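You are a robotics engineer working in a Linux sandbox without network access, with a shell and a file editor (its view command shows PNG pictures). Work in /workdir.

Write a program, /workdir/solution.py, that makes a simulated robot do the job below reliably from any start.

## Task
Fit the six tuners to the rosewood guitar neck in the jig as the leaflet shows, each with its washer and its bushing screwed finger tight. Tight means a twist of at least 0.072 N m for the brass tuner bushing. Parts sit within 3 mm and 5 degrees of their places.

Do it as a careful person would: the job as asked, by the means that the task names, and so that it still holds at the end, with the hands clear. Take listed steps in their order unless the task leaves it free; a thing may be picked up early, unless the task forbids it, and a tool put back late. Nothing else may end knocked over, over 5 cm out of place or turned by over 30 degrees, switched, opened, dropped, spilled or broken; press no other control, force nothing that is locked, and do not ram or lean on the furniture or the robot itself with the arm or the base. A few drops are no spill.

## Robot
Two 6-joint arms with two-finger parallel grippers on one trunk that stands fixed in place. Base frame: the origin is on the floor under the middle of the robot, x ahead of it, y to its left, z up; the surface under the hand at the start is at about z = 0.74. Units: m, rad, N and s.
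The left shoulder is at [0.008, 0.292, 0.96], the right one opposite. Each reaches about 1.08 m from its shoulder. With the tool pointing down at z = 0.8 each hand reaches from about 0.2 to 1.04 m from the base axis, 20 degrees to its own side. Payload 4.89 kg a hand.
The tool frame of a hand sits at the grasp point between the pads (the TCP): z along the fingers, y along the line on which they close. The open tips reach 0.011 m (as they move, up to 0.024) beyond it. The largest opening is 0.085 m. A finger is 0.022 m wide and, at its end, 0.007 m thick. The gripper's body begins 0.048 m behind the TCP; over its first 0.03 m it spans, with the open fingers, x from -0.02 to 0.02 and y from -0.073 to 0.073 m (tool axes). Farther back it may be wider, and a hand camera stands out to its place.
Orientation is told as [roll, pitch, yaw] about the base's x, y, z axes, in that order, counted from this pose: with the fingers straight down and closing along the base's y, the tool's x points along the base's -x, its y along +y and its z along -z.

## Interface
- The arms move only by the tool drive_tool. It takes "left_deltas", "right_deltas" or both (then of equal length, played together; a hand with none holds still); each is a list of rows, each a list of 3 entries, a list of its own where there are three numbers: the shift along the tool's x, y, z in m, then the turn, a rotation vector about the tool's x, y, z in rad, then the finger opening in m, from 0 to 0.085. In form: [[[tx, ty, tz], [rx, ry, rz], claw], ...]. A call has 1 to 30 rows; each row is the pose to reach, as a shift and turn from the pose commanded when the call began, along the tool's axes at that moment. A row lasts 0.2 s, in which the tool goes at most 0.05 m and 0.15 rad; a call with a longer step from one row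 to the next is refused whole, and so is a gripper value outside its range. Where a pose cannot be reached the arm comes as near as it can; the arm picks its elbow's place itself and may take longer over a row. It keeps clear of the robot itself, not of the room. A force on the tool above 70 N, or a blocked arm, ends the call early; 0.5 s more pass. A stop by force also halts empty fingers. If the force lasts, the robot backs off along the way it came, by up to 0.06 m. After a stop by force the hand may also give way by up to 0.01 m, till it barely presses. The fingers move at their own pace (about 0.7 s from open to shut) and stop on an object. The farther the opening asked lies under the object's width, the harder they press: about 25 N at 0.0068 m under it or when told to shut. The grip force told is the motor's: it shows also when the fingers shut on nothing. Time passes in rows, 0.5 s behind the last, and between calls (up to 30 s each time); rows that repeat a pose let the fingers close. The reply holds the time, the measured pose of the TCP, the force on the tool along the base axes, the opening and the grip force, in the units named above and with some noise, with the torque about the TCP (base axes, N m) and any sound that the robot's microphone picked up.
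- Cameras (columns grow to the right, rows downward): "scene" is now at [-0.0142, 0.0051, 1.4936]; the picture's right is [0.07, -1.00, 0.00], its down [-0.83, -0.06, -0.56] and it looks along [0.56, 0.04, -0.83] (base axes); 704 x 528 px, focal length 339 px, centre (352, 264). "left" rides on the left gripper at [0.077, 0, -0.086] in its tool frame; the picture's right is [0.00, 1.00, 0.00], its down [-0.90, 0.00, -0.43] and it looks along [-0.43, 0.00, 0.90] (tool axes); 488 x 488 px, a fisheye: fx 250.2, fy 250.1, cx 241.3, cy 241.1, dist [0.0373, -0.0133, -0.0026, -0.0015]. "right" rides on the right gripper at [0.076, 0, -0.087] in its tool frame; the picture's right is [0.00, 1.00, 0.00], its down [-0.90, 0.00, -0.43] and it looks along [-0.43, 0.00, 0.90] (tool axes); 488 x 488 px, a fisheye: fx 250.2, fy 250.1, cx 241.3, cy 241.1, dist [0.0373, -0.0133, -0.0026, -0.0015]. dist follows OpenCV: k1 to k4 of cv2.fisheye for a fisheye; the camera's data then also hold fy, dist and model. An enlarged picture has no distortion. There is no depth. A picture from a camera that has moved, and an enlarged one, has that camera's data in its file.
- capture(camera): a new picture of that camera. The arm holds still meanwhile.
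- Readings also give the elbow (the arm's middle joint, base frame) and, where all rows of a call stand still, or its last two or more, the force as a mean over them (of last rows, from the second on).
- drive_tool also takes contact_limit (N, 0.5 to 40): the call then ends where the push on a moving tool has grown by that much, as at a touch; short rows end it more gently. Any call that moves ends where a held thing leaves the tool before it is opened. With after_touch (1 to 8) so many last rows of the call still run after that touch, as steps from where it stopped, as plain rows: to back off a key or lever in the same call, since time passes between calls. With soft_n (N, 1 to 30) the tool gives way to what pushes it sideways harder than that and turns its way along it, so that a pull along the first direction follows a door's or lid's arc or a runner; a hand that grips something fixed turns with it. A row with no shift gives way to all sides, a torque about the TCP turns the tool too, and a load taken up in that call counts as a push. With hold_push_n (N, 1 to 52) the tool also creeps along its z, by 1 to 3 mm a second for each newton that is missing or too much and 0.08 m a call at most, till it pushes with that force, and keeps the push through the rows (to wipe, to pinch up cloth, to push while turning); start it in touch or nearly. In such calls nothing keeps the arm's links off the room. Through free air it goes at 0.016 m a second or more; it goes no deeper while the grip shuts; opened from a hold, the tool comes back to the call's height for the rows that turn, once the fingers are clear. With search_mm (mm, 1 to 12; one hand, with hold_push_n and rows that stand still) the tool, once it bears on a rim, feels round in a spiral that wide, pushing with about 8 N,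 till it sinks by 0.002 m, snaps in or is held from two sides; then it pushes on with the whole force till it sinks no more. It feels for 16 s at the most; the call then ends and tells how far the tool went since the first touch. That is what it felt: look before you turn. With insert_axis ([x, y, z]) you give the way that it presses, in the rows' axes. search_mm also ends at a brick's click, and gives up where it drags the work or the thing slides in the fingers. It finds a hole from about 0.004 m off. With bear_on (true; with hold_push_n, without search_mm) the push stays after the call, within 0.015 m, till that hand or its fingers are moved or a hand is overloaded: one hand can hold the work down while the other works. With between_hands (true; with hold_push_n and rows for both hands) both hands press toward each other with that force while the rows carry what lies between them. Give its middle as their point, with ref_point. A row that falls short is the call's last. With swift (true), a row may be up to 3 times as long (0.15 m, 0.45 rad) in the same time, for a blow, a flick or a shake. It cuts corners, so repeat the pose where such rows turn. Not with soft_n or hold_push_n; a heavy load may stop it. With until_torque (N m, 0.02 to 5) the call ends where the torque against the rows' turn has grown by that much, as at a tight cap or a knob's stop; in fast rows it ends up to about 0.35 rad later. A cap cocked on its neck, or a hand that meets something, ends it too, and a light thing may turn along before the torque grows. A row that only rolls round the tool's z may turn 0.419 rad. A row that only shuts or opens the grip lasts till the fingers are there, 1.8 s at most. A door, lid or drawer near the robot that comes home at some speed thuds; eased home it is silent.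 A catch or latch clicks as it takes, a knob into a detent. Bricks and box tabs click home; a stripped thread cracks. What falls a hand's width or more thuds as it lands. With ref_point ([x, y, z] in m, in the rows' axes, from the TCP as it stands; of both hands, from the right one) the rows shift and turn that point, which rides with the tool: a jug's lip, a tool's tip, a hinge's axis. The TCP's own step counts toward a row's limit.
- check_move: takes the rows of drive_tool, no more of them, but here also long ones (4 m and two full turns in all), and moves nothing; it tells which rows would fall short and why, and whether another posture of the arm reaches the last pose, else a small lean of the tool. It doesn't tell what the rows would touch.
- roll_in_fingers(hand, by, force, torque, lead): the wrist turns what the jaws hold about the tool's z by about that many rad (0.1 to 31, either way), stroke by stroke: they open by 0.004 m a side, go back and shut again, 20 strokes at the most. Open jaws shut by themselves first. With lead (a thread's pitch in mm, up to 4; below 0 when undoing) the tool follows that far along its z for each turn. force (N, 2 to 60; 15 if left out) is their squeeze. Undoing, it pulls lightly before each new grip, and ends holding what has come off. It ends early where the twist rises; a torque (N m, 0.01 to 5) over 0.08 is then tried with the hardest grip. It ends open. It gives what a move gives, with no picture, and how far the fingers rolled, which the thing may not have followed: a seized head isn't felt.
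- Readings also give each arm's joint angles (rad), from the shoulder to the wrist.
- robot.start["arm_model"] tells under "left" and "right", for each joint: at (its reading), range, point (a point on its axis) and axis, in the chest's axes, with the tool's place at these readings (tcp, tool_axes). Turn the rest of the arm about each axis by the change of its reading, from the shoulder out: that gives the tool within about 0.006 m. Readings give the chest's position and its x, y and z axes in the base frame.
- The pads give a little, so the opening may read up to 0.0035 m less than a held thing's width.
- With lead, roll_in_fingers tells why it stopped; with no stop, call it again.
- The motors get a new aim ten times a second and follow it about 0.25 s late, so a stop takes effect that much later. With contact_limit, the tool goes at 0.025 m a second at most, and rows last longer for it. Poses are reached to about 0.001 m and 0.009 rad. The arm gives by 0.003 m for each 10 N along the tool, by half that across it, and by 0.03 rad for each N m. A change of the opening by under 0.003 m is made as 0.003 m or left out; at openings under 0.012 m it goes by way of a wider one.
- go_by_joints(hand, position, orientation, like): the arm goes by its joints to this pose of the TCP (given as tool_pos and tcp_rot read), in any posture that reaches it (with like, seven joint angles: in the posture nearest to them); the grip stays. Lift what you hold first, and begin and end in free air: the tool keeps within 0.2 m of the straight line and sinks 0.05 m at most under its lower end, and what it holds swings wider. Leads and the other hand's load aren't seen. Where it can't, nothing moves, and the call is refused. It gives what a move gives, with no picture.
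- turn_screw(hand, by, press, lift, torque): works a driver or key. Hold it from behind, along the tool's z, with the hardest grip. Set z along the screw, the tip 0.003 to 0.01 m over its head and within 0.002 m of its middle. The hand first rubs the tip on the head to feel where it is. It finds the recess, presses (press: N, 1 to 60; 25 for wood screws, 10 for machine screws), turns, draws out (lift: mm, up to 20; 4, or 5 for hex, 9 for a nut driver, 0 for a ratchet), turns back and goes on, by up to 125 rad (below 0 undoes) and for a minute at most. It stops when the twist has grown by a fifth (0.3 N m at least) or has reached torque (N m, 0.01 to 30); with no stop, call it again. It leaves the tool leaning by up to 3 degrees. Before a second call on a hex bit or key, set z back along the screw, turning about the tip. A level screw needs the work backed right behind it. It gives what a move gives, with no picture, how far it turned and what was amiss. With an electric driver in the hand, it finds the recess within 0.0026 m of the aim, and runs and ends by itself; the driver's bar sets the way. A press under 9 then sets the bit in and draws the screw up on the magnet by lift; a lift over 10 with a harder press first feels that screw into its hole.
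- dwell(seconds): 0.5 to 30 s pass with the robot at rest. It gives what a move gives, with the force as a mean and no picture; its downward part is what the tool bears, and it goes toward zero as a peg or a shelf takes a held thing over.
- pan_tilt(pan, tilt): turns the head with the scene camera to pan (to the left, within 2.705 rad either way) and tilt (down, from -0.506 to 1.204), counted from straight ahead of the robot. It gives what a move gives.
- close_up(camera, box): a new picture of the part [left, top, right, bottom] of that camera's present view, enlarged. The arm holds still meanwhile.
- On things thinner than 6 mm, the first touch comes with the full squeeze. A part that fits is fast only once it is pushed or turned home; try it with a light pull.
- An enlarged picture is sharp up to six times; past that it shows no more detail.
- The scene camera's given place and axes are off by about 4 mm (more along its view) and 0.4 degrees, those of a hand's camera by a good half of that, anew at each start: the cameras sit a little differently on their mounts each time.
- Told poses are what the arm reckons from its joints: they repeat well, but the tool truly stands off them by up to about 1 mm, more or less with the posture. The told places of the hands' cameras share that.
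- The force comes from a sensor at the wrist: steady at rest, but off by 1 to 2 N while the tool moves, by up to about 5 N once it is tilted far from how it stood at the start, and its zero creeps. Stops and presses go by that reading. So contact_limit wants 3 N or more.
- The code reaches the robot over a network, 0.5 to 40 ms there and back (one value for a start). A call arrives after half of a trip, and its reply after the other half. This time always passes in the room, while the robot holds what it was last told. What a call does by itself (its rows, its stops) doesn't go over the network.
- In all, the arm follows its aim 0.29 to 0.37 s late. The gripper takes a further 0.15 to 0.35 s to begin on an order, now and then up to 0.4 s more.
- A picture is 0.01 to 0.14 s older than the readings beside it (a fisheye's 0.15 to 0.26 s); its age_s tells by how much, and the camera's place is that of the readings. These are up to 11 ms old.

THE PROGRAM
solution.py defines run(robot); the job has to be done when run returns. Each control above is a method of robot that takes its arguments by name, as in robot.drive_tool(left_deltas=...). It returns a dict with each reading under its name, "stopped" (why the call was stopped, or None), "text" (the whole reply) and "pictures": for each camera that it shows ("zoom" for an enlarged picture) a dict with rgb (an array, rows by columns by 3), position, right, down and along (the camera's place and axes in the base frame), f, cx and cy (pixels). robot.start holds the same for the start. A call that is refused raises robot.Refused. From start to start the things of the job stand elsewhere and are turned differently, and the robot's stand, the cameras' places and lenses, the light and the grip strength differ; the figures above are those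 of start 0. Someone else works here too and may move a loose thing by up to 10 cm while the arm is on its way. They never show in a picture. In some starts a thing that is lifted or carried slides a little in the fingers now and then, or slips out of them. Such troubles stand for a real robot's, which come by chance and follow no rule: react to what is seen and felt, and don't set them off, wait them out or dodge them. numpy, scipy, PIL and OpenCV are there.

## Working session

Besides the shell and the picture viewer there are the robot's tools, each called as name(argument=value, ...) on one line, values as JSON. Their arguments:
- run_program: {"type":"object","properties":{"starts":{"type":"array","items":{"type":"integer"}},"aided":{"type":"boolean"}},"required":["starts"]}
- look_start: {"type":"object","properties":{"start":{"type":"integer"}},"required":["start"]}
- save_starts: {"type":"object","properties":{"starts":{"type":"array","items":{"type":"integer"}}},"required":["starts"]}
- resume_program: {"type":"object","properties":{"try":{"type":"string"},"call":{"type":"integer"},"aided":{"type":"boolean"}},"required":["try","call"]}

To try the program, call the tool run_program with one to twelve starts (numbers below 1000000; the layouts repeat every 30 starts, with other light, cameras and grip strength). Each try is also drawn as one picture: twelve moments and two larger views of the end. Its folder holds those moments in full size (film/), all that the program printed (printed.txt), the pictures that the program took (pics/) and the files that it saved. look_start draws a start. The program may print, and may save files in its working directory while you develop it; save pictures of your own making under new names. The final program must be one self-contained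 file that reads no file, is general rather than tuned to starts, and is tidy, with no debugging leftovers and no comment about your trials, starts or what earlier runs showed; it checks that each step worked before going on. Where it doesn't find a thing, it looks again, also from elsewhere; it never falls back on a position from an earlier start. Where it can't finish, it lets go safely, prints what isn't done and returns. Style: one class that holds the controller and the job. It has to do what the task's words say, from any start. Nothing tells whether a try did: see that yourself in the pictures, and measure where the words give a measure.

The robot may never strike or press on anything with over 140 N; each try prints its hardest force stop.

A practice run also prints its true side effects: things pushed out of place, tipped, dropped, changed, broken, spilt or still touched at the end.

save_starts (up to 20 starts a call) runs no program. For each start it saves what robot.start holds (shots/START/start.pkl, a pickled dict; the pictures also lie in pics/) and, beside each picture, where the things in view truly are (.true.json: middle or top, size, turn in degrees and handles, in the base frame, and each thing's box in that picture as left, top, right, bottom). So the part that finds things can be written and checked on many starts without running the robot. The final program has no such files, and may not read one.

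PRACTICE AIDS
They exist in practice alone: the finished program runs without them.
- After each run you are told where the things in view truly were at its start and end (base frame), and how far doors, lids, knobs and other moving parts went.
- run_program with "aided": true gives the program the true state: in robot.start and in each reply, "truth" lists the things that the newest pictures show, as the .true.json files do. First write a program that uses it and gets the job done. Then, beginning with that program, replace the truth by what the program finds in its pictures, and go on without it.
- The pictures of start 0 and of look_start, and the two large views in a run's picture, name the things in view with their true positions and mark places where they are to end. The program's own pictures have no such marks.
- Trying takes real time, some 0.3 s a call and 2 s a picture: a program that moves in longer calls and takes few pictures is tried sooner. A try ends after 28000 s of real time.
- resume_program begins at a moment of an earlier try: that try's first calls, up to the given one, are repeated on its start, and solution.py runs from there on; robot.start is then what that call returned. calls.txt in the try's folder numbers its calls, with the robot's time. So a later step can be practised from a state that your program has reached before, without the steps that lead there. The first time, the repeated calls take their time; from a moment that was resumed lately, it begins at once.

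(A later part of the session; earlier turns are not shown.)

```bash
cd /workdir && wc -l src/*.py && cat src/00_head.py src/10_geometry.py src/20_vision.py
```

```text
   29 src/00_head.py
   71 src/10_geometry.py
  224 src/20_vision.py
  202 src/30_parts.py
  223 src/50_control.py
   71 src/55_setup.py
  249 src/60_handling.py
   60 src/65_tuners.py
   79 src/70_neck.py
   46 src/75_washers.py
  125 src/80_bushings.py
   55 src/85_job.py
    4 src/90_run.py
 1438 total
from types import SimpleNamespace

import cv2
import numpy as np
from scipy import ndimage
from scipy.spatial.transform import Rotation

MM = 0.001
DEG = np.pi / 180
UP = np.array([0.0, 0.0, 1.0])
LEFT, RIGHT = "left", "right"

FINGERS_DOWN = np.diag([-1.0, 1.0, -1.0])
TIP_REACH = np.array([[0, 12, 20, 30, 40, 60, 85], [24.1, 24.5, 24.3, 23.5, 22.4, 18.8, 10.9]]) * MM
TIP = 24.3 * MM * UP
WIDE = 85 * MM
WRIST_RANGE = 2.93
WRIST_OFFSET = 0.133
RESTS = [(0.38, 0.43), (0.72, 0.35)]
PARKED = 1.08
BENCH_END = -0.615
BENCH_DEPTH = 0.44
TABLE = 0.74
MAT_THICKNESS = 9 * MM
CLEAR = 0.11
MAT_COLOUR = (-0.225, -0.185)
VIEW_ERROR = 0.4 * MM
MOUNT_SPREAD = [3 * MM] * 3 + [0.3 * DEG] * 3
MOUNT_REACHES = np.array([7, 5, 4, 3, 2, 1, 0.6, 0.4, 0.4]) * MM
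# ---------------------------------------------------------------- geometry

def turn(yaw=0.0, pitch=0.0, roll=0.0):
    return Rotation.from_euler("ZYX", [yaw, pitch, roll]).as_matrix()


def tool_axes(pose):
    """Axes of a tool pose [x, y, z, yaw, pitch, roll]; a positive pitch raises the camera."""
    return turn(*pose[3:]) @ FINGERS_DOWN


def rotation(vector):
    return Rotation.from_rotvec(vector).as_matrix()


def make_pose(position, axes, near_yaw):
    yaw, pitch, roll = Rotation.from_matrix(axes @ FINGERS_DOWN).as_euler("ZYX")
    return np.array([*position, near_yaw + wrap(yaw - near_yaw), pitch, roll])


def pose_for(point, target, yaw, pitch=0.0):
    """The tool pose that puts a point of the tool's frame on the target."""
    return np.array([*(target - turn(yaw, pitch) @ FINGERS_DOWN @ point), yaw, pitch, 0.0])


def wrist_of(pose):
    return pose[:3] - 0.21 * tool_axes(pose)[:, 2]


def raised(pose, height):
    return pose + height * np.array([0, 0, 1, 0, 0, 0])


def at_height(pose, z):
    return raised(pose, z - pose[2])


def yaw_of(axes):
    return np.arctan2(axes[1, 0], axes[0, 0])


def wrap(angle):
    return (angle + np.pi) % (2 * np.pi) - np.pi


def tip_reach(opening):
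    """How far the fingertips stand out beyond the TCP."""
    return float(np.interp(opening, *TIP_REACH))


def ring(radius, z, corners=24):
    a = np.arange(corners) * 2 * np.pi / corners
    return np.stack([radius * np.cos(a), radius * np.sin(a), np.full(corners, z)], 1)


def slab(length, width, rounding, heights, centre=(0.0, 0.0)):
    """Corner points of a rounded rectangle at each of the heights."""
    a = np.radians([q * 90 + d for q in range(4) for d in (1, 30, 60, 89)])
    x = np.sign(np.cos(a)) * (length / 2 - rounding) + rounding * np.cos(a) + centre[0]
    y = np.sign(np.sin(a)) * (width / 2 - rounding) + rounding * np.sin(a) + centre[1]
    return np.vstack([np.stack([x, y, np.full(len(a), z)], 1) for z in heights])


def block(x, y, z):
    return np.array([[a, b, c] for a in x for b in y for c in z], float)


def placed(parts, position, axes):
    return [part @ axes.T + position for part in parts]


# ---------------------------------------------------------------- vision

def camera_axes(picture):
    u, _, v = np.linalg.svd(np.array([picture[k] for k in ("right", "down", "along")], float).T)
    return u @ v


def make_view(picture):
    return SimpleNamespace(
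        rgb=np.asarray(picture["rgb"]), f=picture["f"], centre=np.array([picture["cx"], picture["cy"]], float),
        position=np.array(picture["position"], float), axes=camera_axes(picture), hand=[])


def mounted(view, mount):
    """The view of a hand's camera, set in its place on the tool."""
    position, axes = view.tool
    return SimpleNamespace(**{**vars(view), "position": position + axes @ mount[:3],
                              "axes": axes @ Rotation.from_rotvec(mount[3:]).as_matrix()})


def fisheye_pixels(lens, rays):
    off_axis = np.hypot(rays[..., :1], rays[..., 1:2]) + 1e-9
    angle = np.arctan2(off_axis, rays[..., 2:])
    bent = angle * (1 + sum(k * angle ** (2 * n + 2) for n, k in enumerate(lens["dist"])))
    return rays[..., :2] / off_axis * bent * [lens["f"], lens["fy"]] + [lens["cx"], lens["cy"]]


def project(view, points):
    q = (np.asarray(points) - view.position) @ view.axes
    return view.f * q[..., :2] / np.maximum(q[..., 2:], 1e-3) + view.centre - 0.5


def plan_view(view, image, centre, half, step):
    """The image redrawn on the level plane through centre (rows along x, columns along y),
    and the place of each of its pixels."""
    nx, ny = (np.broadcast_to(half, 2) / step).astype(int)
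    x, y = np.meshgrid(np.arange(-nx, nx + 1) * step, np.arange(-ny, ny + 1) * step, indexing="ij")
    grid = np.stack([x, y, np.zeros_like(x)], -1) + centre
    uv = project(view, grid).astype(np.float32)
    return cv2.remap(image, uv[..., 0], uv[..., 1], cv2.INTER_LINEAR), grid


def colours(view, blur=0.8):
    """Log ratios of red and of blue to green, and the smoothed picture."""
    rgb = cv2.GaussianBlur(view.rgb.astype(np.float32), (0, 0), blur) + 5
    return np.log(rgb[..., 0] / rgb[..., 1]), np.log(rgb[..., 2] / rgb[..., 1]), rgb


def white_balance(view):
    """Gains that give the mat its true colour, or None where too little of it shows."""
    red, blue, rgb = colours(view, 1.2)
    mat = (red < -0.1) & (blue < -0.03) & (rgb[..., 1] > 40)
    if mat.mean() < 0.15:
        return None
    gains = np.exp([MAT_COLOUR[0] - np.median(red[mat]), 0, MAT_COLOUR[1] - np.median(blue[mat])])
    return gains / gains.min()


def ramp(value, low, high):
    return np.clip((value - low) / (high - low), 0, 1).astype(np.float32)


def greyness(view):
    red, blue, _ = colours(view, 0.6)
    return ramp(np.hypot(red - 0.01, 0.7 * (blue + 0.05)), 0.15, 0.06)


def silveriness(view):
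    """Greyness without the haze that glare spreads round a shiny thing."""
    grey, light = greyness(view), colours(view, 0.6)[2].mean(-1)
    return grey * ramp(light / (cv2.dilate(light * grey, np.ones((13, 13), np.uint8)) + 1), 0.35, 0.8)


def greenness(view):
    red, blue, _ = colours(view, 1.2)
    return ramp(red, -0.04, -0.16) * ramp(blue, 0.08, -0.02) * ramp(blue, -0.6, -0.45)


def brassiness(view):
    """Deep yellow, with the glaring faces that adjoin it and the bores that it encloses.
    On the mat, a bore is enough to tell that a glaring face is brass."""
    red, blue, rgb = colours(view)
    brass = ramp(blue + 0.5 * np.maximum(red, 0), -0.35, -0.75) * ramp(red, 0.75, 0.55)
    both = np.minimum(brass + ramp(rgb[..., 1], 215, 250) * ramp(red, 0.2, 0.1), 1)
    patches = cv2.connectedComponents(ndimage.binary_fill_holes(both > 0.3).astype(np.uint8))[1]

    def share(image):
        return (np.bincount(patches.ravel(), image.ravel()) / np.bincount(patches.ravel()))[patches]

    on_mat = share(cv2.dilate(greenness(view), np.ones((9, 9), np.uint8))) > 0.05
    bores = (patches > 0) & (both <= 0.3)
    brass = np.where(share(np.maximum(brass, bores & on_mat)) > 0.15, both, brass)
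    filled = ndimage.binary_fill_holes(ndimage.binary_closing(brass > 0.2, iterations=2))
    return np.maximum(brass, ndimage.binary_erosion(filled, iterations=2))


def paintedness(view):
    rgb = colours(view)[2]
    paint = rgb[..., 0] - 2 * rgb[..., 1] + rgb[..., 2]
    return ramp(paint, 0, max(np.percentile(paint, 97), 30))


def woodiness(view):
    red, blue, _ = colours(view)
    return ramp(red - blue, 0.15, 0.45) * (1 - darkness(view))


def darkness(view):
    light = colours(view)[2].mean(-1)
    return ramp(light / np.percentile(light, 85), 0.7, 0.15)


def inside(polygon, pixels):
    """Depth of the pixels in a convex polygon that cv2.convexHull has ordered."""
    side = np.roll(polygon, -1, 0) - polygon
    inward = np.stack([-side[:, 1], side[:, 0]], 1) / (np.linalg.norm(side, axis=1)[:, None] + 1e-9)
    return (pixels @ inward.T - (polygon * inward).sum(1)).min(1)


def outline(view, parts, hiding, spacing=5.0):
    """Samples on the visible outline of convex parts: the two corners that each lies between,
    its share of the way from the first to the second, and its outward normal."""
    corners = [project(view, part) for part in parts + hiding]
    hulls = [cv2.convexHull(c.astype(np.float32), returnPoints=False)[:, 0] for c in corners]
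    samples, offset = [], 0
    for k, (uv, hull) in enumerate(zip(corners[:len(parts)], hulls)):
        after = np.roll(hull, -1)
        side = uv[after] - uv[hull]
        length = np.linalg.norm(side, axis=1) + 1e-9
        way = np.linspace(0, length.sum(), int(np.clip(length.sum() / spacing, 12, 120)), endpoint=False)
        n = np.searchsorted(np.cumsum(length), way, side="right")
        share = (way - np.cumsum(length)[n] + length[n]) / length[n]
        pixels = uv[hull[n]] + side[n] * share[:, None]
        seen = np.ones(len(n), bool)
        for j in range(len(corners)):
            if j != k:
                seen &= inside(corners[j][hulls[j]], pixels) < -2
        normal = np.stack([side[n, 1], -side[n, 0]], 1) / length[n, None]
        samples.append([a[seen] for a in (hull[n] + offset, after[n] + offset, share, normal)])
        offset += len(uv)
    return [np.concatenate(column) for column in zip(*samples)]


def find_edges(image, pixels, normals, reach):
    """Offset along each normal at which the image falls most steeply, and that fall."""
    way = np.arange(-reach - 3, reach + 3.01, 0.5)
    spots = pixels[:, None] + way[None, :, None] * normals[:, None]
    profile = ndimage.map_coordinates(image, [spots[..., 1], spots[..., 0]], order=1, cval=np.nan)
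    fall = -ndimage.gaussian_filter1d(profile, 2, axis=1, order=1)[:, 5:-5] * 8
    in_picture = np.isfinite(profile[:, len(way) // 2])
    fall, way = np.nan_to_num(fall), way[5:-5]
    best = (fall * (1 - 0.4 * (way / reach) ** 2))[:, 1:-1].argmax(1) + 1
    before, peak, after = (fall[np.arange(len(best)), best + d] for d in (-1, 0, 1))
    fine = np.clip(0.5 * (before - after) / np.minimum(before - 2 * peak + after, -1e-9), -1, 1)
    return way[best] + 0.5 * fine, peak, in_picture


def fit_outlines(images, scene, guess, spread, reaches, contrast=0.12):
    """Fit parameters so that modelled outlines lie on the edges of the images.

    scene(parameters) gives for each image its view, the convex parts that stand out in it and
    the parts that may hide them. spread is how far each parameter may be off its guess, and
    reaches are the search widths of the rounds in metres. Returns the parameters and, for each
    image, the share of the outline that was found in place."""
    guess, spread = np.array(guess, float), np.array(spread, float)
    x, shares = guess.copy(), []

    def sampled(parameters, samples):
        spots = []
        for (view, parts, _), (first, second, share, _) in zip(scene(parameters), samples):
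            uv = project(view, np.vstack(parts))
            spots.append(uv[first] + (uv[second] - uv[first]) * share[:, None])
        return spots

    for reach in reaches:
        sights = scene(x)
        samples = [outline(*sight) for sight in sights]
        spots = sampled(x, samples)
        offsets, weights, shares = [], [], []
        for image, (view, parts, _), sample, pixels in zip(images, sights, samples, spots):
            scale = view.f / max((np.vstack(parts).mean(0) - view.position) @ view.axes[:, 2], 0.02)
            width = max(2.5, reach * scale)
            offset, fall, in_picture = find_edges(image, pixels, sample[3], width)
            offsets.append(offset)
            weights.append(np.where(fall > contrast, 1 / (0.3 * width), 0))
            hits = (fall > contrast) & (abs(offset) < max(1.5, 0.0004 * scale))
            shares.append(hits.sum() / max(in_picture.sum(), 0.5 * len(hits), 1))
        offsets, weights = np.concatenate(offsets), np.concatenate(weights)
        normals, spots = np.vstack([s[3] for s in samples]), np.vstack(spots)
        slopes = np.stack([((np.vstack(sampled(x + 0.01 * step, samples)) - spots) * normals).sum(1) * 100
                           for step in np.diag(spread)], 1)
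        change = np.zeros(len(x))
        for _ in range(8):
            w = weights ** 2 / (1 + (weights * (offsets - slopes @ change)) ** 2) ** 2
            change = np.linalg.solve(slopes.T @ (slopes * w[:, None]) + np.eye(len(x)),
                                     slopes.T @ (w * offsets) + (guess - x) / spread)
        x = x + change * spread
    return x, shares


def find_circles(view, centre, radii, half):
    """The middle of level, concentric edges of these radii near centre, be they bright or dark."""
    step = 0.05 * MM
    light = np.sqrt(colours(view, 0.6)[2])
    plan, grid = plan_view(view, light, centre, half + max(radii) + step, step)
    slopes = np.gradient(cv2.GaussianBlur(plan, (0, 0), 1.5), axis=(0, 1))
    votes, margin = 0, int(max(radii) / step)
    for way in ring(1, 0, 48)[:, :2]:
        along = np.linalg.norm(way[0] * slopes[0] + way[1] * slopes[1], axis=-1)
        across = np.linalg.norm(way[1] * slopes[0] - way[0] * slopes[1], axis=-1)
        edge = np.sqrt(np.maximum(along - across, 0))
        votes = votes + sum(np.roll(edge, -np.round(way * radius / step).astype(int), (0, 1)) for radius in radii)
    votes = cv2.GaussianBlur(votes, (0, 0), 1.5)[margin:-margin, margin:-margin]
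    return grid[margin:-margin, margin:-margin][np.unravel_index(votes.argmax(), votes.shape)]


def silhouette(view, parts):
    mask = np.zeros(view.rgb.shape[:2], np.uint8)
    for part in parts:
        hull = cv2.convexHull(np.clip(project(view, part), -2000, 2000).astype(np.float32))
        cv2.fillConvexPoly(mask, np.round(hull * 16).astype(np.int32), 1, cv2.LINE_8, 4)
    return mask
```

```bash
cd /workdir && cat src/30_parts.py src/50_control.py
```

```text
def find_shapes(view, kinds, centre, half):
    """Things of the kinds that stand near centre, at its height, by template matching; best first."""
    lift, step = kinds[0].height * UP, kinds[0].grain
    slant = (centre - view.position) / (centre - view.position)[2]
    size = int((1.2 * max(np.linalg.norm(np.vstack(k.solid), axis=1).max() for k in kinds) + 2 * MM) / step)
    image = kinds[0].tint(view) * (1 - silhouette(view, view.hand))
    plan, grid = plan_view(view, image, centre + lift, np.add(half, size * step), step)
    grid = grid[size:-size, size:-size]
    trials = [(kind, yaw) for kind in kinds for yaw in kind.yaws]
    score, choice = np.full(grid.shape[:2], -1.0), np.zeros(grid.shape[:2], int)
    for k, (kind, yaw) in enumerate(trials):
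        shape = np.zeros((2 * size + 1, 2 * size + 1), np.uint8)
        for part in placed(kind.solid, -lift, turn(yaw)):
            corners = (part - part[:, 2:] * slant)[:, 1::-1] / step + size
            cv2.fillConvexPoly(shape, cv2.convexHull(np.round(corners * 16).astype(np.int32)), 1, cv2.LINE_8, 4)
        rim = cv2.dilate(shape, np.ones((3, 3), np.uint8), iterations=max(int(2 * MM / step), 2, size // 8))
        pattern = np.where(shape, 1 / shape.sum(), -1.0 * rim / (rim.sum() - shape.sum()))
        result = cv2.matchTemplate(plan, pattern.astype(np.float32), cv2.TM_CCORR)
        choice[result > score] = k
        score = np.maximum(score, result)
    things = []
    while score.max() > kinds[0].least:
        best = np.unravel_index(score.argmax(), score.shape)
        kind, yaw = trials[choice[best]]
        things.append(make_thing(kind, grid[best] - lift, turn(yaw), score[best]))
        score[np.linalg.norm(grid - grid[best], axis=-1) < kind.spacing] = -1
    return things


def refine(thing, views, spread, reaches, frame=np.eye(3)):
    """The thing fitted to its outlines in the views. spread is how far it may be shifted (mm) and turned
    (degrees) along the frame's axes; its score becomes the least share of outline found in a view.
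    The arm's errors differ with its posture, so the last view counts and the others may lie a little aside."""
    kind = thing.kind
    groups = [(parts, sign) for parts, sign in ((kind.edged, 1), (kind.holes, -1)) if parts]

    def moved(x, view):
        aside = np.r_[x[6:], 0] * (view is not views[-1])
        return thing.position + frame @ x[:3] + aside, rotation(frame @ x[3:6]) @ thing.axes

    def scene(x):
        return [(view, placed(parts, *moved(x, view)), placed(kind.plain, *moved(x, view)) + view.hand)
                for view in views for parts, _ in groups]

    images = [sign * tint for tint in map(kind.tint, views) for _, sign in groups]
    spread = np.r_[np.maximum(spread, 1e-3) * np.repeat([MM, DEG], 3), VIEW_ERROR, VIEW_ERROR]
    x, shares = fit_outlines(images, scene, np.zeros(8), spread, np.array(reaches) * MM)
    return make_thing(kind, *moved(x, views[-1]), np.reshape(shares, (len(views), -1)).mean(1).min())


def crossing(first, second):
    """Where a thing is that two views, each paired with its match, have found in an assumed plane."""
    lift = first[1].kind.height * UP
    across, sums = np.eye(3) * 1e-3, first[1].position * 1e-3
    for view, thing in (first, second):
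        ray = thing.position + lift - view.position
        flat = np.eye(3) - np.outer(ray, ray) / (ray @ ray)
        across, sums = across + flat, sums + flat @ thing.position
    return np.linalg.solve(across, sums)


def make_thing(kind, position, axes, score=0.0):
    return SimpleNamespace(kind=kind, position=position, axes=axes, score=score)


def is_among(thing, kinds):
    return any(thing.kind is kind for kind in kinds)


def point_of(thing, point):
    return thing.position + thing.axes @ point


# ---------------------------------------------------------------- the parts

def finger_pads(opening):
    face = slab(22 * MM, 37.5 * MM, 3.7 * MM, [0], (0, tip_reach(opening) - 18.75 * MM))[:, [0, 2, 1]]
    return [np.vstack([face + [0, side * (opening / 2 + back), 0] for back in (0, 6.5 * MM)]) for side in (-1, 1)]


def finger_links(opening):
    tip = tip_reach(opening) * UP
    backs = [block((-13, 13), (5 * side, 20 * side), (-30, 3)) * MM + [0, side * opening / 2, 0] for side in (-1, 1)]
    return [part + tip for part in backs + [block((-13, 13), (-60, 60), (-45, -36)) * MM]]


def make_kind(name, tint, edged=(), holes=(), plain=(), solid=None, rest=0.0, least=0.5, **search):
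    """What a sort of thing looks like. In the image that tint makes, its edged parts are bright, its
    holes are dark and its plain parts only hide. Its solid parts make the template, which is sought
    at the given yaws and grain in the plane at its height; two such things lie spacing apart, and
    rest above the mat when they are loose."""
    return SimpleNamespace(name=name, tint=tint, edged=list(edged), holes=list(holes), plain=list(plain),
                           solid=solid or [*edged, *plain], rest=rest, least=least, **search)


def tuner_kind(name, side, up=UP):
    """A tuner at rest, with its origin on the ground under the middle of its body. Its post is up and its
    key toward -x; or else it has toppled so that another of its directions is up, with the post toward +x."""
    foot = np.array([1.5 * MM, 2 * MM * side, 0])
    parts = [slab(20.8 * MM, 19.9 * MM, 0.8 * MM, [0, 10.1 * MM]),
             slab(14 * MM, 18 * MM, 5 * MM, [5.9 * MM, 10.7 * MM], (-25.3 * MM, -4 * MM * side)),
             slab(10 * MM, 4 * MM, 0.5 * MM, [7 * MM, 9 * MM], (-14.5 * MM, -4 * MM * side)),
             np.vstack([ring(3 * MM, 10 * MM), ring(3 * MM, 38 * MM)]) + foot]
    toppled = up is not UP
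    frame = Rotation.align_vectors([UP, [1, 0, 0]], [up, UP], [1e6, 1])[0].as_matrix() if toppled else np.eye(3)
    points = np.vstack(parts) @ frame.T
    body, key, shaft, post = placed(parts, -np.r_[(frame @ parts[0].mean(0))[:2], points[:, 2].min()], frame)
    heights = parts[0] @ np.round(up)
    face = body[heights > heights.max() - MM]
    return make_kind(name, greyness, [face, key] + [post] * toppled, plain=[shaft] + [post] * (not toppled),
                     post=post.mean(0), key=key.mean(0), height=10 * MM, spacing=26 * MM, grain=MM,
                     least=0.43 if toppled else 0.5, yaws=np.arange(0, 360, 8) * DEG)


BASS = tuner_kind("bass tuner", 1)
TREBLE = tuner_kind("treble tuner", -1)
TOPPLED = [tuner_kind("toppled tuner", side, np.array(up) * [1, side, 1])
           for side in (1, -1) for up in ([0, -1, 0], [-1, 0, 0], [-0.09, 1, 0], [-0.09, 0.94, -0.33])]
TUNERS = [BASS, TREBLE, *TOPPLED]

PLATE_HEIGHT = 28.4 * MM
POCKET_DEPTH = 4 * MM
POCKETS = [np.array([25.5 * row, 44.0 * place, 0]) * MM for row in (-1, 1) for place in (-1, 0, 1)]
PLATE = make_kind(
    "jig", paintedness, holes=[slab(21.8 * MM, 20.9 * MM, 0.7 * MM, [0], pocket[:2]) for pocket in POCKETS],
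    height=0, least=0.35, spacing=0.1, grain=2 * MM, yaws=np.arange(-30, 31, 2) * DEG,
    solid=[block(x, (-68, 68), [0]) * MM for x in ((-40, -36.5), (-14.5, 14.5), (36.5, 40))]
    + [block((-40, 40), y, [0]) * MM for y in ((-68, -54.5), (-33.5, -10.5), (10.5, 33.5), (54.5, 68))])

HOLES = [np.array([24.0 * row, 44.0 * place, 0]) * MM for row in (-1, 1) for place in (-1, 0, 1)]
NECK = make_kind("neck", darkness, [ring(5 * MM, 0) + hole for hole in HOLES], rest=40 * MM,
                 height=0, spacing=0.1, grain=MM, yaws=np.arange(-30, 31, 2) * DEG)
NECK_SEAT = np.array([0, 2, 20.6]) * MM
NECK_GRIPS = {LEFT: (-105 * MM, 43.5 * MM), RIGHT: (-435 * MM, 52.5 * MM)}
NECK_TILES = [(0.13, 0), (0.13, 0.18), (0.13, -0.18), (-0.1, 0)]

POST_HEIGHT = 14 * MM
POST = np.vstack([ring(3 * MM, -3 * MM), ring(3 * MM, POST_HEIGHT)])
SEAT = make_kind("hole", woodiness, holes=[ring(5 * MM, 0)], plain=[POST])

WASHER_TOP = 1.6 * MM
WASHER = make_kind(
    "washer", silveriness, [ring(7.68 * MM, WASHER_TOP)], [ring(4.53 * MM, WASHER_TOP)], rest=8 * MM,
    solid=[np.vstack([np.roll(ring(r * MM, WASHER_TOP), k, 0)[:2] for r in (4.5, 7.7)]) for k in range(24)],
    height=WASHER_TOP, spacing=10 * MM, grain=0.5 * MM, yaws=[0.0])
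FRONT_TILES = [(-0.12, -0.29), (-0.12, -0.07), (-0.12, -0.51), (-0.1, 0.15),
               (0.12, 0.15), (0.12, -0.07), (0.12, -0.29), (-0.09, 0.36)]

HEAD_HEIGHT = 5 * MM
THREAD_LENGTH = 9 * MM
THREAD_PITCH_MM = 0.75
TIGHT = 0.072
BETWEEN_FINGERS = np.array([-33, 0, 24]) * MM
BUSHING = [np.vstack([ring(6.93 * MM, z, 6) for z in (0, HEAD_HEIGHT)]) @ turn(30 * DEG),
           np.vstack([ring(4 * MM, z) for z in (-THREAD_LENGTH, 0)])]


def bushing_kind(name, tipped, yaws):
    """A bushing at rest, with its origin on the ground under its head. Its axis, from the thread to
    the head, is tipped from upright toward +x by so many degrees."""
    axes = turn(0, tipped * DEG)
    middle = axes @ UP * HEAD_HEIGHT / 2
    shoulder = -middle * [1, 1, 0] - np.vstack(placed(BUSHING, 0, axes))[:, 2].min() * UP
    return make_kind(name, brassiness, placed(BUSHING, shoulder, axes), head=shoulder + middle, frame=axes,
                     height=6 * MM, spacing=13 * MM, least=0.3, grain=0.5 * MM, yaws=np.arange(*yaws) * DEG)


FLAT = bushing_kind("bushing", 90, (0, 360, 10))
TILTED = bushing_kind("tilted bushing", 77.5, (0, 360, 10))
UPRIGHT = bushing_kind("upright bushing", 0, (0, 60, 10))
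UPENDED = bushing_kind("upended bushing", 180, (0, 60, 10))
LYING, STANDING = [FLAT, TILTED], [UPRIGHT, UPENDED]
BUSHINGS = LYING + STANDING
HEAD = make_kind("bushing's head", brassiness, [BUSHING[0] - HEAD_HEIGHT / 2 * UP])

TUNER_TILES = [(-0.09, 0.15), (0.09, 0.17), (-0.09, 0.36), (0.11, 0.36), (-0.12, -0.07)]


def make_grasp(point, turned, pitch, opening, width, hover=30 * MM, at=TIP, slack=2.5 * MM):
    """How a thing is taken: a point of it and where that is to lie at the tool, the tool's yaw against
    the thing's, its pitch, the opening before and after, the height from which it comes down, and by
    how much the fingers may stop short."""
    return SimpleNamespace(point=np.array(point, float), turned=turned, pitch=pitch, opening=opening, width=width,
                           hover=hover, at=at, slack=slack)


def pad_corner(pitch, height):
    """The point between the pads that lies in the lower corner of leaning fingers, so high above it."""
    inset = height / (np.cos(pitch) + abs(np.sin(pitch)))
    return TIP + [np.sign(pitch) * (inset - 11 * MM), 0, -inset]


def hand_points(opening):
    """Points in the fingers' ends, and points on the links and the gripper's body behind them."""
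    def pairs(across, outward, back):
        points = block(across, outward, -np.array(back)) * MM + [0, opening / 2, 0] + TIP
        return np.vstack([points, points * [1, -1, 1]])

    return [pairs(np.linspace(-11, 11, 12), (-2, 0, 2, 4.5, 7), (0, 5, 10, 15)),
            np.vstack([pairs((-13, 0, 13), (9, 19), (24, 34)), pairs((-19, 0, 19), (16, 39), (44, 58))])]


class TunerFitter:
    """Drives the two arms and their cameras, and fits the tuners to the neck with them."""

    def __init__(self, robot):
        self.robot = robot
        self.now = robot.start
        self.base, self.lens, self.mount, self.aim, self.claw = {}, {}, {}, {}, {}
        for hand in (LEFT, RIGHT):
            self.base[hand] = np.add(self.now["chest position"], self.now["arm_model"][hand]["point"][0])
            self.aim[hand] = pose = self.pose(hand)
            self.claw[hand] = WIDE
            self.lens[hand] = lens = self.now["pictures"][hand]
            axes = tool_axes(pose)
            self.mount[hand] = np.r_[(lens["position"] - pose[:3]) @ axes,
                                     Rotation.from_matrix(axes.T @ camera_axes(lens)).as_rotvec()]
        self.gains = {}
        self.floor = TABLE + MAT_THICKNESS
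        self.jig = None
        self.seats = []
        self.seen = []
        self.fitted = []
        self.taken_at = {}
        self.staging = None
        self.setbacks = 0
        self.dice = np.random.default_rng(0)
        self.done = []

    # ------------------------------------------------------------ moving

    def call(self, name, **arguments):
        reply = getattr(self.robot, name)(**arguments)
        if "left_tool_pos" in reply:
            self.now = reply
        return reply

    def pose(self, hand):
        """The measured pose, with the yaw counted on through half turns as the wrist stands."""
        roll, pitch, yaw = self.now[hand + "_tcp_rot"]
        joints = self.now[hand + "_joint angles"]
        wound = (joints[6] - joints[0]) * (1 if hand == LEFT else -1)
        return np.array([*self.now[hand + "_tool_pos"], wound + wrap(yaw - wound), pitch, roll])

    def width(self, hand):
        return self.now[hand + "_width"]

    def distance(self, hand, spot):
        return np.linalg.norm((spot - self.base[hand])[:2])

    def outward(self, hand, spot):
        x, y, _ = spot - self.base[hand]
        return np.arctan2(y, x)

    def wrist_yaw(self, hand, spot, yaw, period=2 * np.pi):
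        """Of the yaws a period apart, the one nearest to the middle of the wrist's range over the spot."""
        skew = np.arcsin(min(WRIST_OFFSET / self.distance(hand, spot), 0.7))
        middle = self.outward(hand, spot) + (skew if hand == LEFT else -skew)
        return middle + np.clip((yaw - middle + period / 2) % period - period / 2, -WRIST_RANGE, WRIST_RANGE)

    def rows(self, hand, poses):
        start, axes = self.aim[hand][:3], tool_axes(self.aim[hand])
        rows, last = [], np.zeros(3)
        for pose in poses:
            short = Rotation.from_matrix(axes.T @ tool_axes(pose)).as_rotvec()
            long = short * (1 - 2 * np.pi / max(np.linalg.norm(short), 1e-9))
            last = long if np.linalg.norm(long - last) < np.linalg.norm(short - last) - 1 else short
            rows.append([((pose[:3] - start) @ axes).tolist(), last.tolist(), self.claw[hand]])
        return rows

    def drive(self, goals, step=0.04, hold=0, **options):
        """Take the hands to their goal poses along straight lines; False if something stopped them."""
        starts = {hand: self.aim[hand] for hand in goals}
        ways = {hand: goals[hand] - starts[hand] for hand in goals}
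        count = int(max(max(np.linalg.norm(way[:3]) / step, abs(way[3:]).sum() / 0.14) for way in ways.values())) + 1
        shares = np.r_[np.arange(1, count + 1) / count, np.ones(hold)]
        for first in range(0, len(shares), 20):
            paths = {hand: starts[hand] + np.outer(shares[first:first + 20], ways[hand]) for hand in goals}
            deltas = {hand + "_deltas": self.rows(hand, path) for hand, path in paths.items()}
            reply = self.call("drive_tool", **deltas, **options)
            stopped = reply["stopped"]
            for hand, path in paths.items():
                start, way, pose = starts[hand], ways[hand], self.pose(hand)
                got = (pose - start)[:3] @ way[:3] / max(way[:3] @ way[:3], 1e-9)
                self.aim[hand] = start + np.clip(got, 0, 1) * way if stopped else path[-1]
                miss = abs(pose - self.aim[hand])
                if miss[:3].max() > 8 * MM or miss[3:].max() > 0.05 or "now the measured one" in reply["text"]:
                    self.aim[hand], stopped = pose, True
            if stopped:
                return False
        return True

    def move(self, hand, pose, **options):
        if not self.drive({hand: pose}, **options):
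            raise RuntimeError(f"the {hand} arm was stopped on its way")

    def lift(self, hand, height, **options):
        self.move(hand, raised(self.aim[hand], height), **options)

    def hub(self, hand, pose):
        """An upright pose at an easy distance from the arm's base, on the way out to a pose."""
        way = (pose[:3] - self.base[hand])[:2]
        way *= np.clip(np.linalg.norm(way), 0.42, 0.75) / np.linalg.norm(way)
        return np.array([*(self.base[hand][:2] + way), pose[2], pose[3], 0, 0])

    def ways(self, hand, pose):
        """Corners of the straight way to a pose, over all that stands on the mat, and of a roundabout one."""
        here = self.aim[hand]
        if np.linalg.norm((pose - here)[:2]) < 0.01 and abs(pose - here)[3:].max() < 0.1:
            return [[pose]]
        start, end = (at_height(corner, max(self.floor + CLEAR, corner[2])) for corner in (here, pose))
        return [[start, end, pose], [start, self.hub(hand, start), self.hub(hand, end), end, pose]]

    def route(self, hand, pose, *onward):
        """The first way to a pose that the arm can take and then go on through more poses, or None.
        The wrist has to stay over the bench, which ends at a wall."""
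        if self.jig and wrist_of(pose)[1] < self.jig.position[1] + BENCH_END:
            return None
        for corners in self.ways(hand, pose):
            path, last = [], self.aim[hand]
            for corner in [*corners, *onward]:
                count = int(max(np.linalg.norm((corner - last)[:3]) / 0.15, abs(corner - last)[3:].max() / 0.5)) + 1
                path += [last + (corner - last) * (k + 1) / count for k in range(count)]
                last = corner
            if "fall short" not in self.call("check_move", **{hand + "_deltas": self.rows(hand, path)})["text"]:
                return corners
        return None

    def travel(self, hand, pose, claw=None):
        *corners, goal = self.route(hand, pose) or self.ways(hand, pose)[0]
        for corner in corners:
            if min(abs(corner - self.aim[hand]).max(), abs(corner - goal).max()) > 5 * MM:
                self.move(hand, corner)
            self.claw[hand] = claw or self.claw[hand]
        self.claw[hand] = claw or self.claw[hand]
        self.move(hand, goal, hold=3)
        self.aim[hand] = (self.aim[hand] + self.pose(hand)) / 2

    def settle(self, hand, point, target):
        """Bring a point of the tool's frame onto the target. The arm moves in steps of a millimetre,
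        so a slight lean makes up what is left of the way."""
        upright = tool_axes(self.aim[hand])
        lever = upright @ point
        leaned = np.zeros(3)
        for _ in range(7):
            pose = self.pose(hand)
            miss = target - pose[:3] - tool_axes(pose) @ point
            if np.linalg.norm(miss[:2]) < 0.3 * MM and abs(miss[2]) < 0.8 * MM:
                return
            steps = np.round((miss + leaned) / MM) * MM
            leaned = (miss + leaned - steps) * [1, 1, 0]
            lean = np.cross(UP, leaned) / min(lever[2], -0.02)
            self.move(hand, make_pose(self.aim[hand][:3] + steps, rotation(lean) @ upright, pose[3]), hold=2)

    def feel_down(self, hand, depth, limit=3.0, step=1.5 * MM):
        """Go down until the hand, or what it holds, touches; False if nothing did."""
        return not self.drive({hand: raised(self.aim[hand], -depth)}, step=step, contact_limit=limit)

    def set_claw(self, openings):
        self.claw.update(openings)
        self.taken_at = {hand: pose for hand, pose in self.taken_at.items() if self.claw[hand] == 0}
        for hold in (0, 2):
            self.drive({hand: self.aim[hand] for hand in openings}, hold=hold)

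    def park(self, hand, spot):
        """Put a hand up at its own side, well away from a spot."""
        rests = [np.array([x, y if hand == LEFT else -y, PARKED, 0, 0, 0]) for x, y in RESTS]
        rests.sort(key=lambda rest: np.linalg.norm(rest - self.aim[hand]))
        rest = max(rests, key=lambda rest: min(np.linalg.norm((rest[:3] - spot)[:2]), 0.42))
        if np.linalg.norm(self.aim[hand] - rest) > 0.02:
            self.travel(hand, rest)

    def make_room(self, hand, spot):
        self.park(RIGHT if hand == LEFT else LEFT, spot)

    # ------------------------------------------------------------ looking

    def look(self, hand, spot, radius):
        """An enlarged picture of the hand's camera that shows the spot and this much round it."""
        pose, lens, mount = self.pose(hand), self.lens[hand], self.mount[hand]
        axes = tool_axes(pose)
        rays = ((ring(radius, 0, 8) + spot - pose[:3]) @ axes - mount[:3]) @ rotation(mount[3:])
        pixels = fisheye_pixels(lens, rays)
        size = lens["rgb"].shape[0]
        half = np.clip(np.ptp(pixels, axis=0).max() / 2, size / 12, size / 3)
        middle = np.clip((pixels.min(0) + pixels.max(0)) / 2, half, size - half)
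        reply = self.call("close_up", camera=hand, box=np.r_[middle - half, middle + half].tolist())
        view = make_view(reply["pictures"]["zoom"])
        gains = white_balance(view)
        self.gains[hand] = self.gains.get(hand, 1.0) if gains is None else gains
        view.rgb = np.minimum(view.rgb * self.gains[hand], 255).astype(np.uint8)
        view.tool, view.opening = (pose[:3], axes), self.width(hand)
        view.hand = placed(finger_pads(view.opening) + finger_links(view.opening), *view.tool)
        return mounted(view, mount)

    def viewpoint(self, hand, spot, distance, yaw=None):
        """A pose from which the camera looks down on the spot, past the fingers. Very near the arm's
        base and very far from it the hand leans, so that it gets there."""
        lean = np.interp(self.distance(hand, spot), [0.16, 0.33, 0.72, 1.0], [25, 0, 0, -30]) * DEG
        yaw = self.outward(hand, spot) if yaw is None else yaw
        aside = 8 * DEG
        sight = self.mount[hand][:3] + distance * np.array([-np.sin(aside), 0, np.cos(aside)])
        return pose_for(sight, spot, yaw, aside + lean * np.cos(yaw - self.outward(hand, spot)))

    def look_down(self, spot, distance, radius):
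        """A picture from above, by the left hand unless the spot lies far over on the other side."""
        far = self.distance(LEFT, spot) > max(min(self.distance(RIGHT, spot) + 0.36, 0.84), self.distance(RIGHT, spot))
        for hand in (RIGHT, LEFT) if far else (LEFT, RIGHT):
            self.make_room(hand, spot)
            pose = self.viewpoint(hand, spot, distance)
            if self.route(hand, pose):
                self.travel(hand, pose)
                return self.look(hand, spot, radius)
        raise LookupError("no camera gets over the spot")

    def look_round(self, spot, height, opening, radius):
        """Slanted views of a spot from two sides, taken with the left fingertips so high over it."""
        self.make_room(LEFT, spot)
        middle, views = self.wrist_yaw(LEFT, spot, 0.0), []
        for yaw in sorted([middle - 50 * DEG, middle + 50 * DEG], key=lambda yaw: abs(yaw - self.aim[LEFT][3])):
            self.travel(LEFT, pose_for(TIP, spot + height * UP, yaw), opening)
            views.append(self.look(LEFT, spot, radius))
        return views
```

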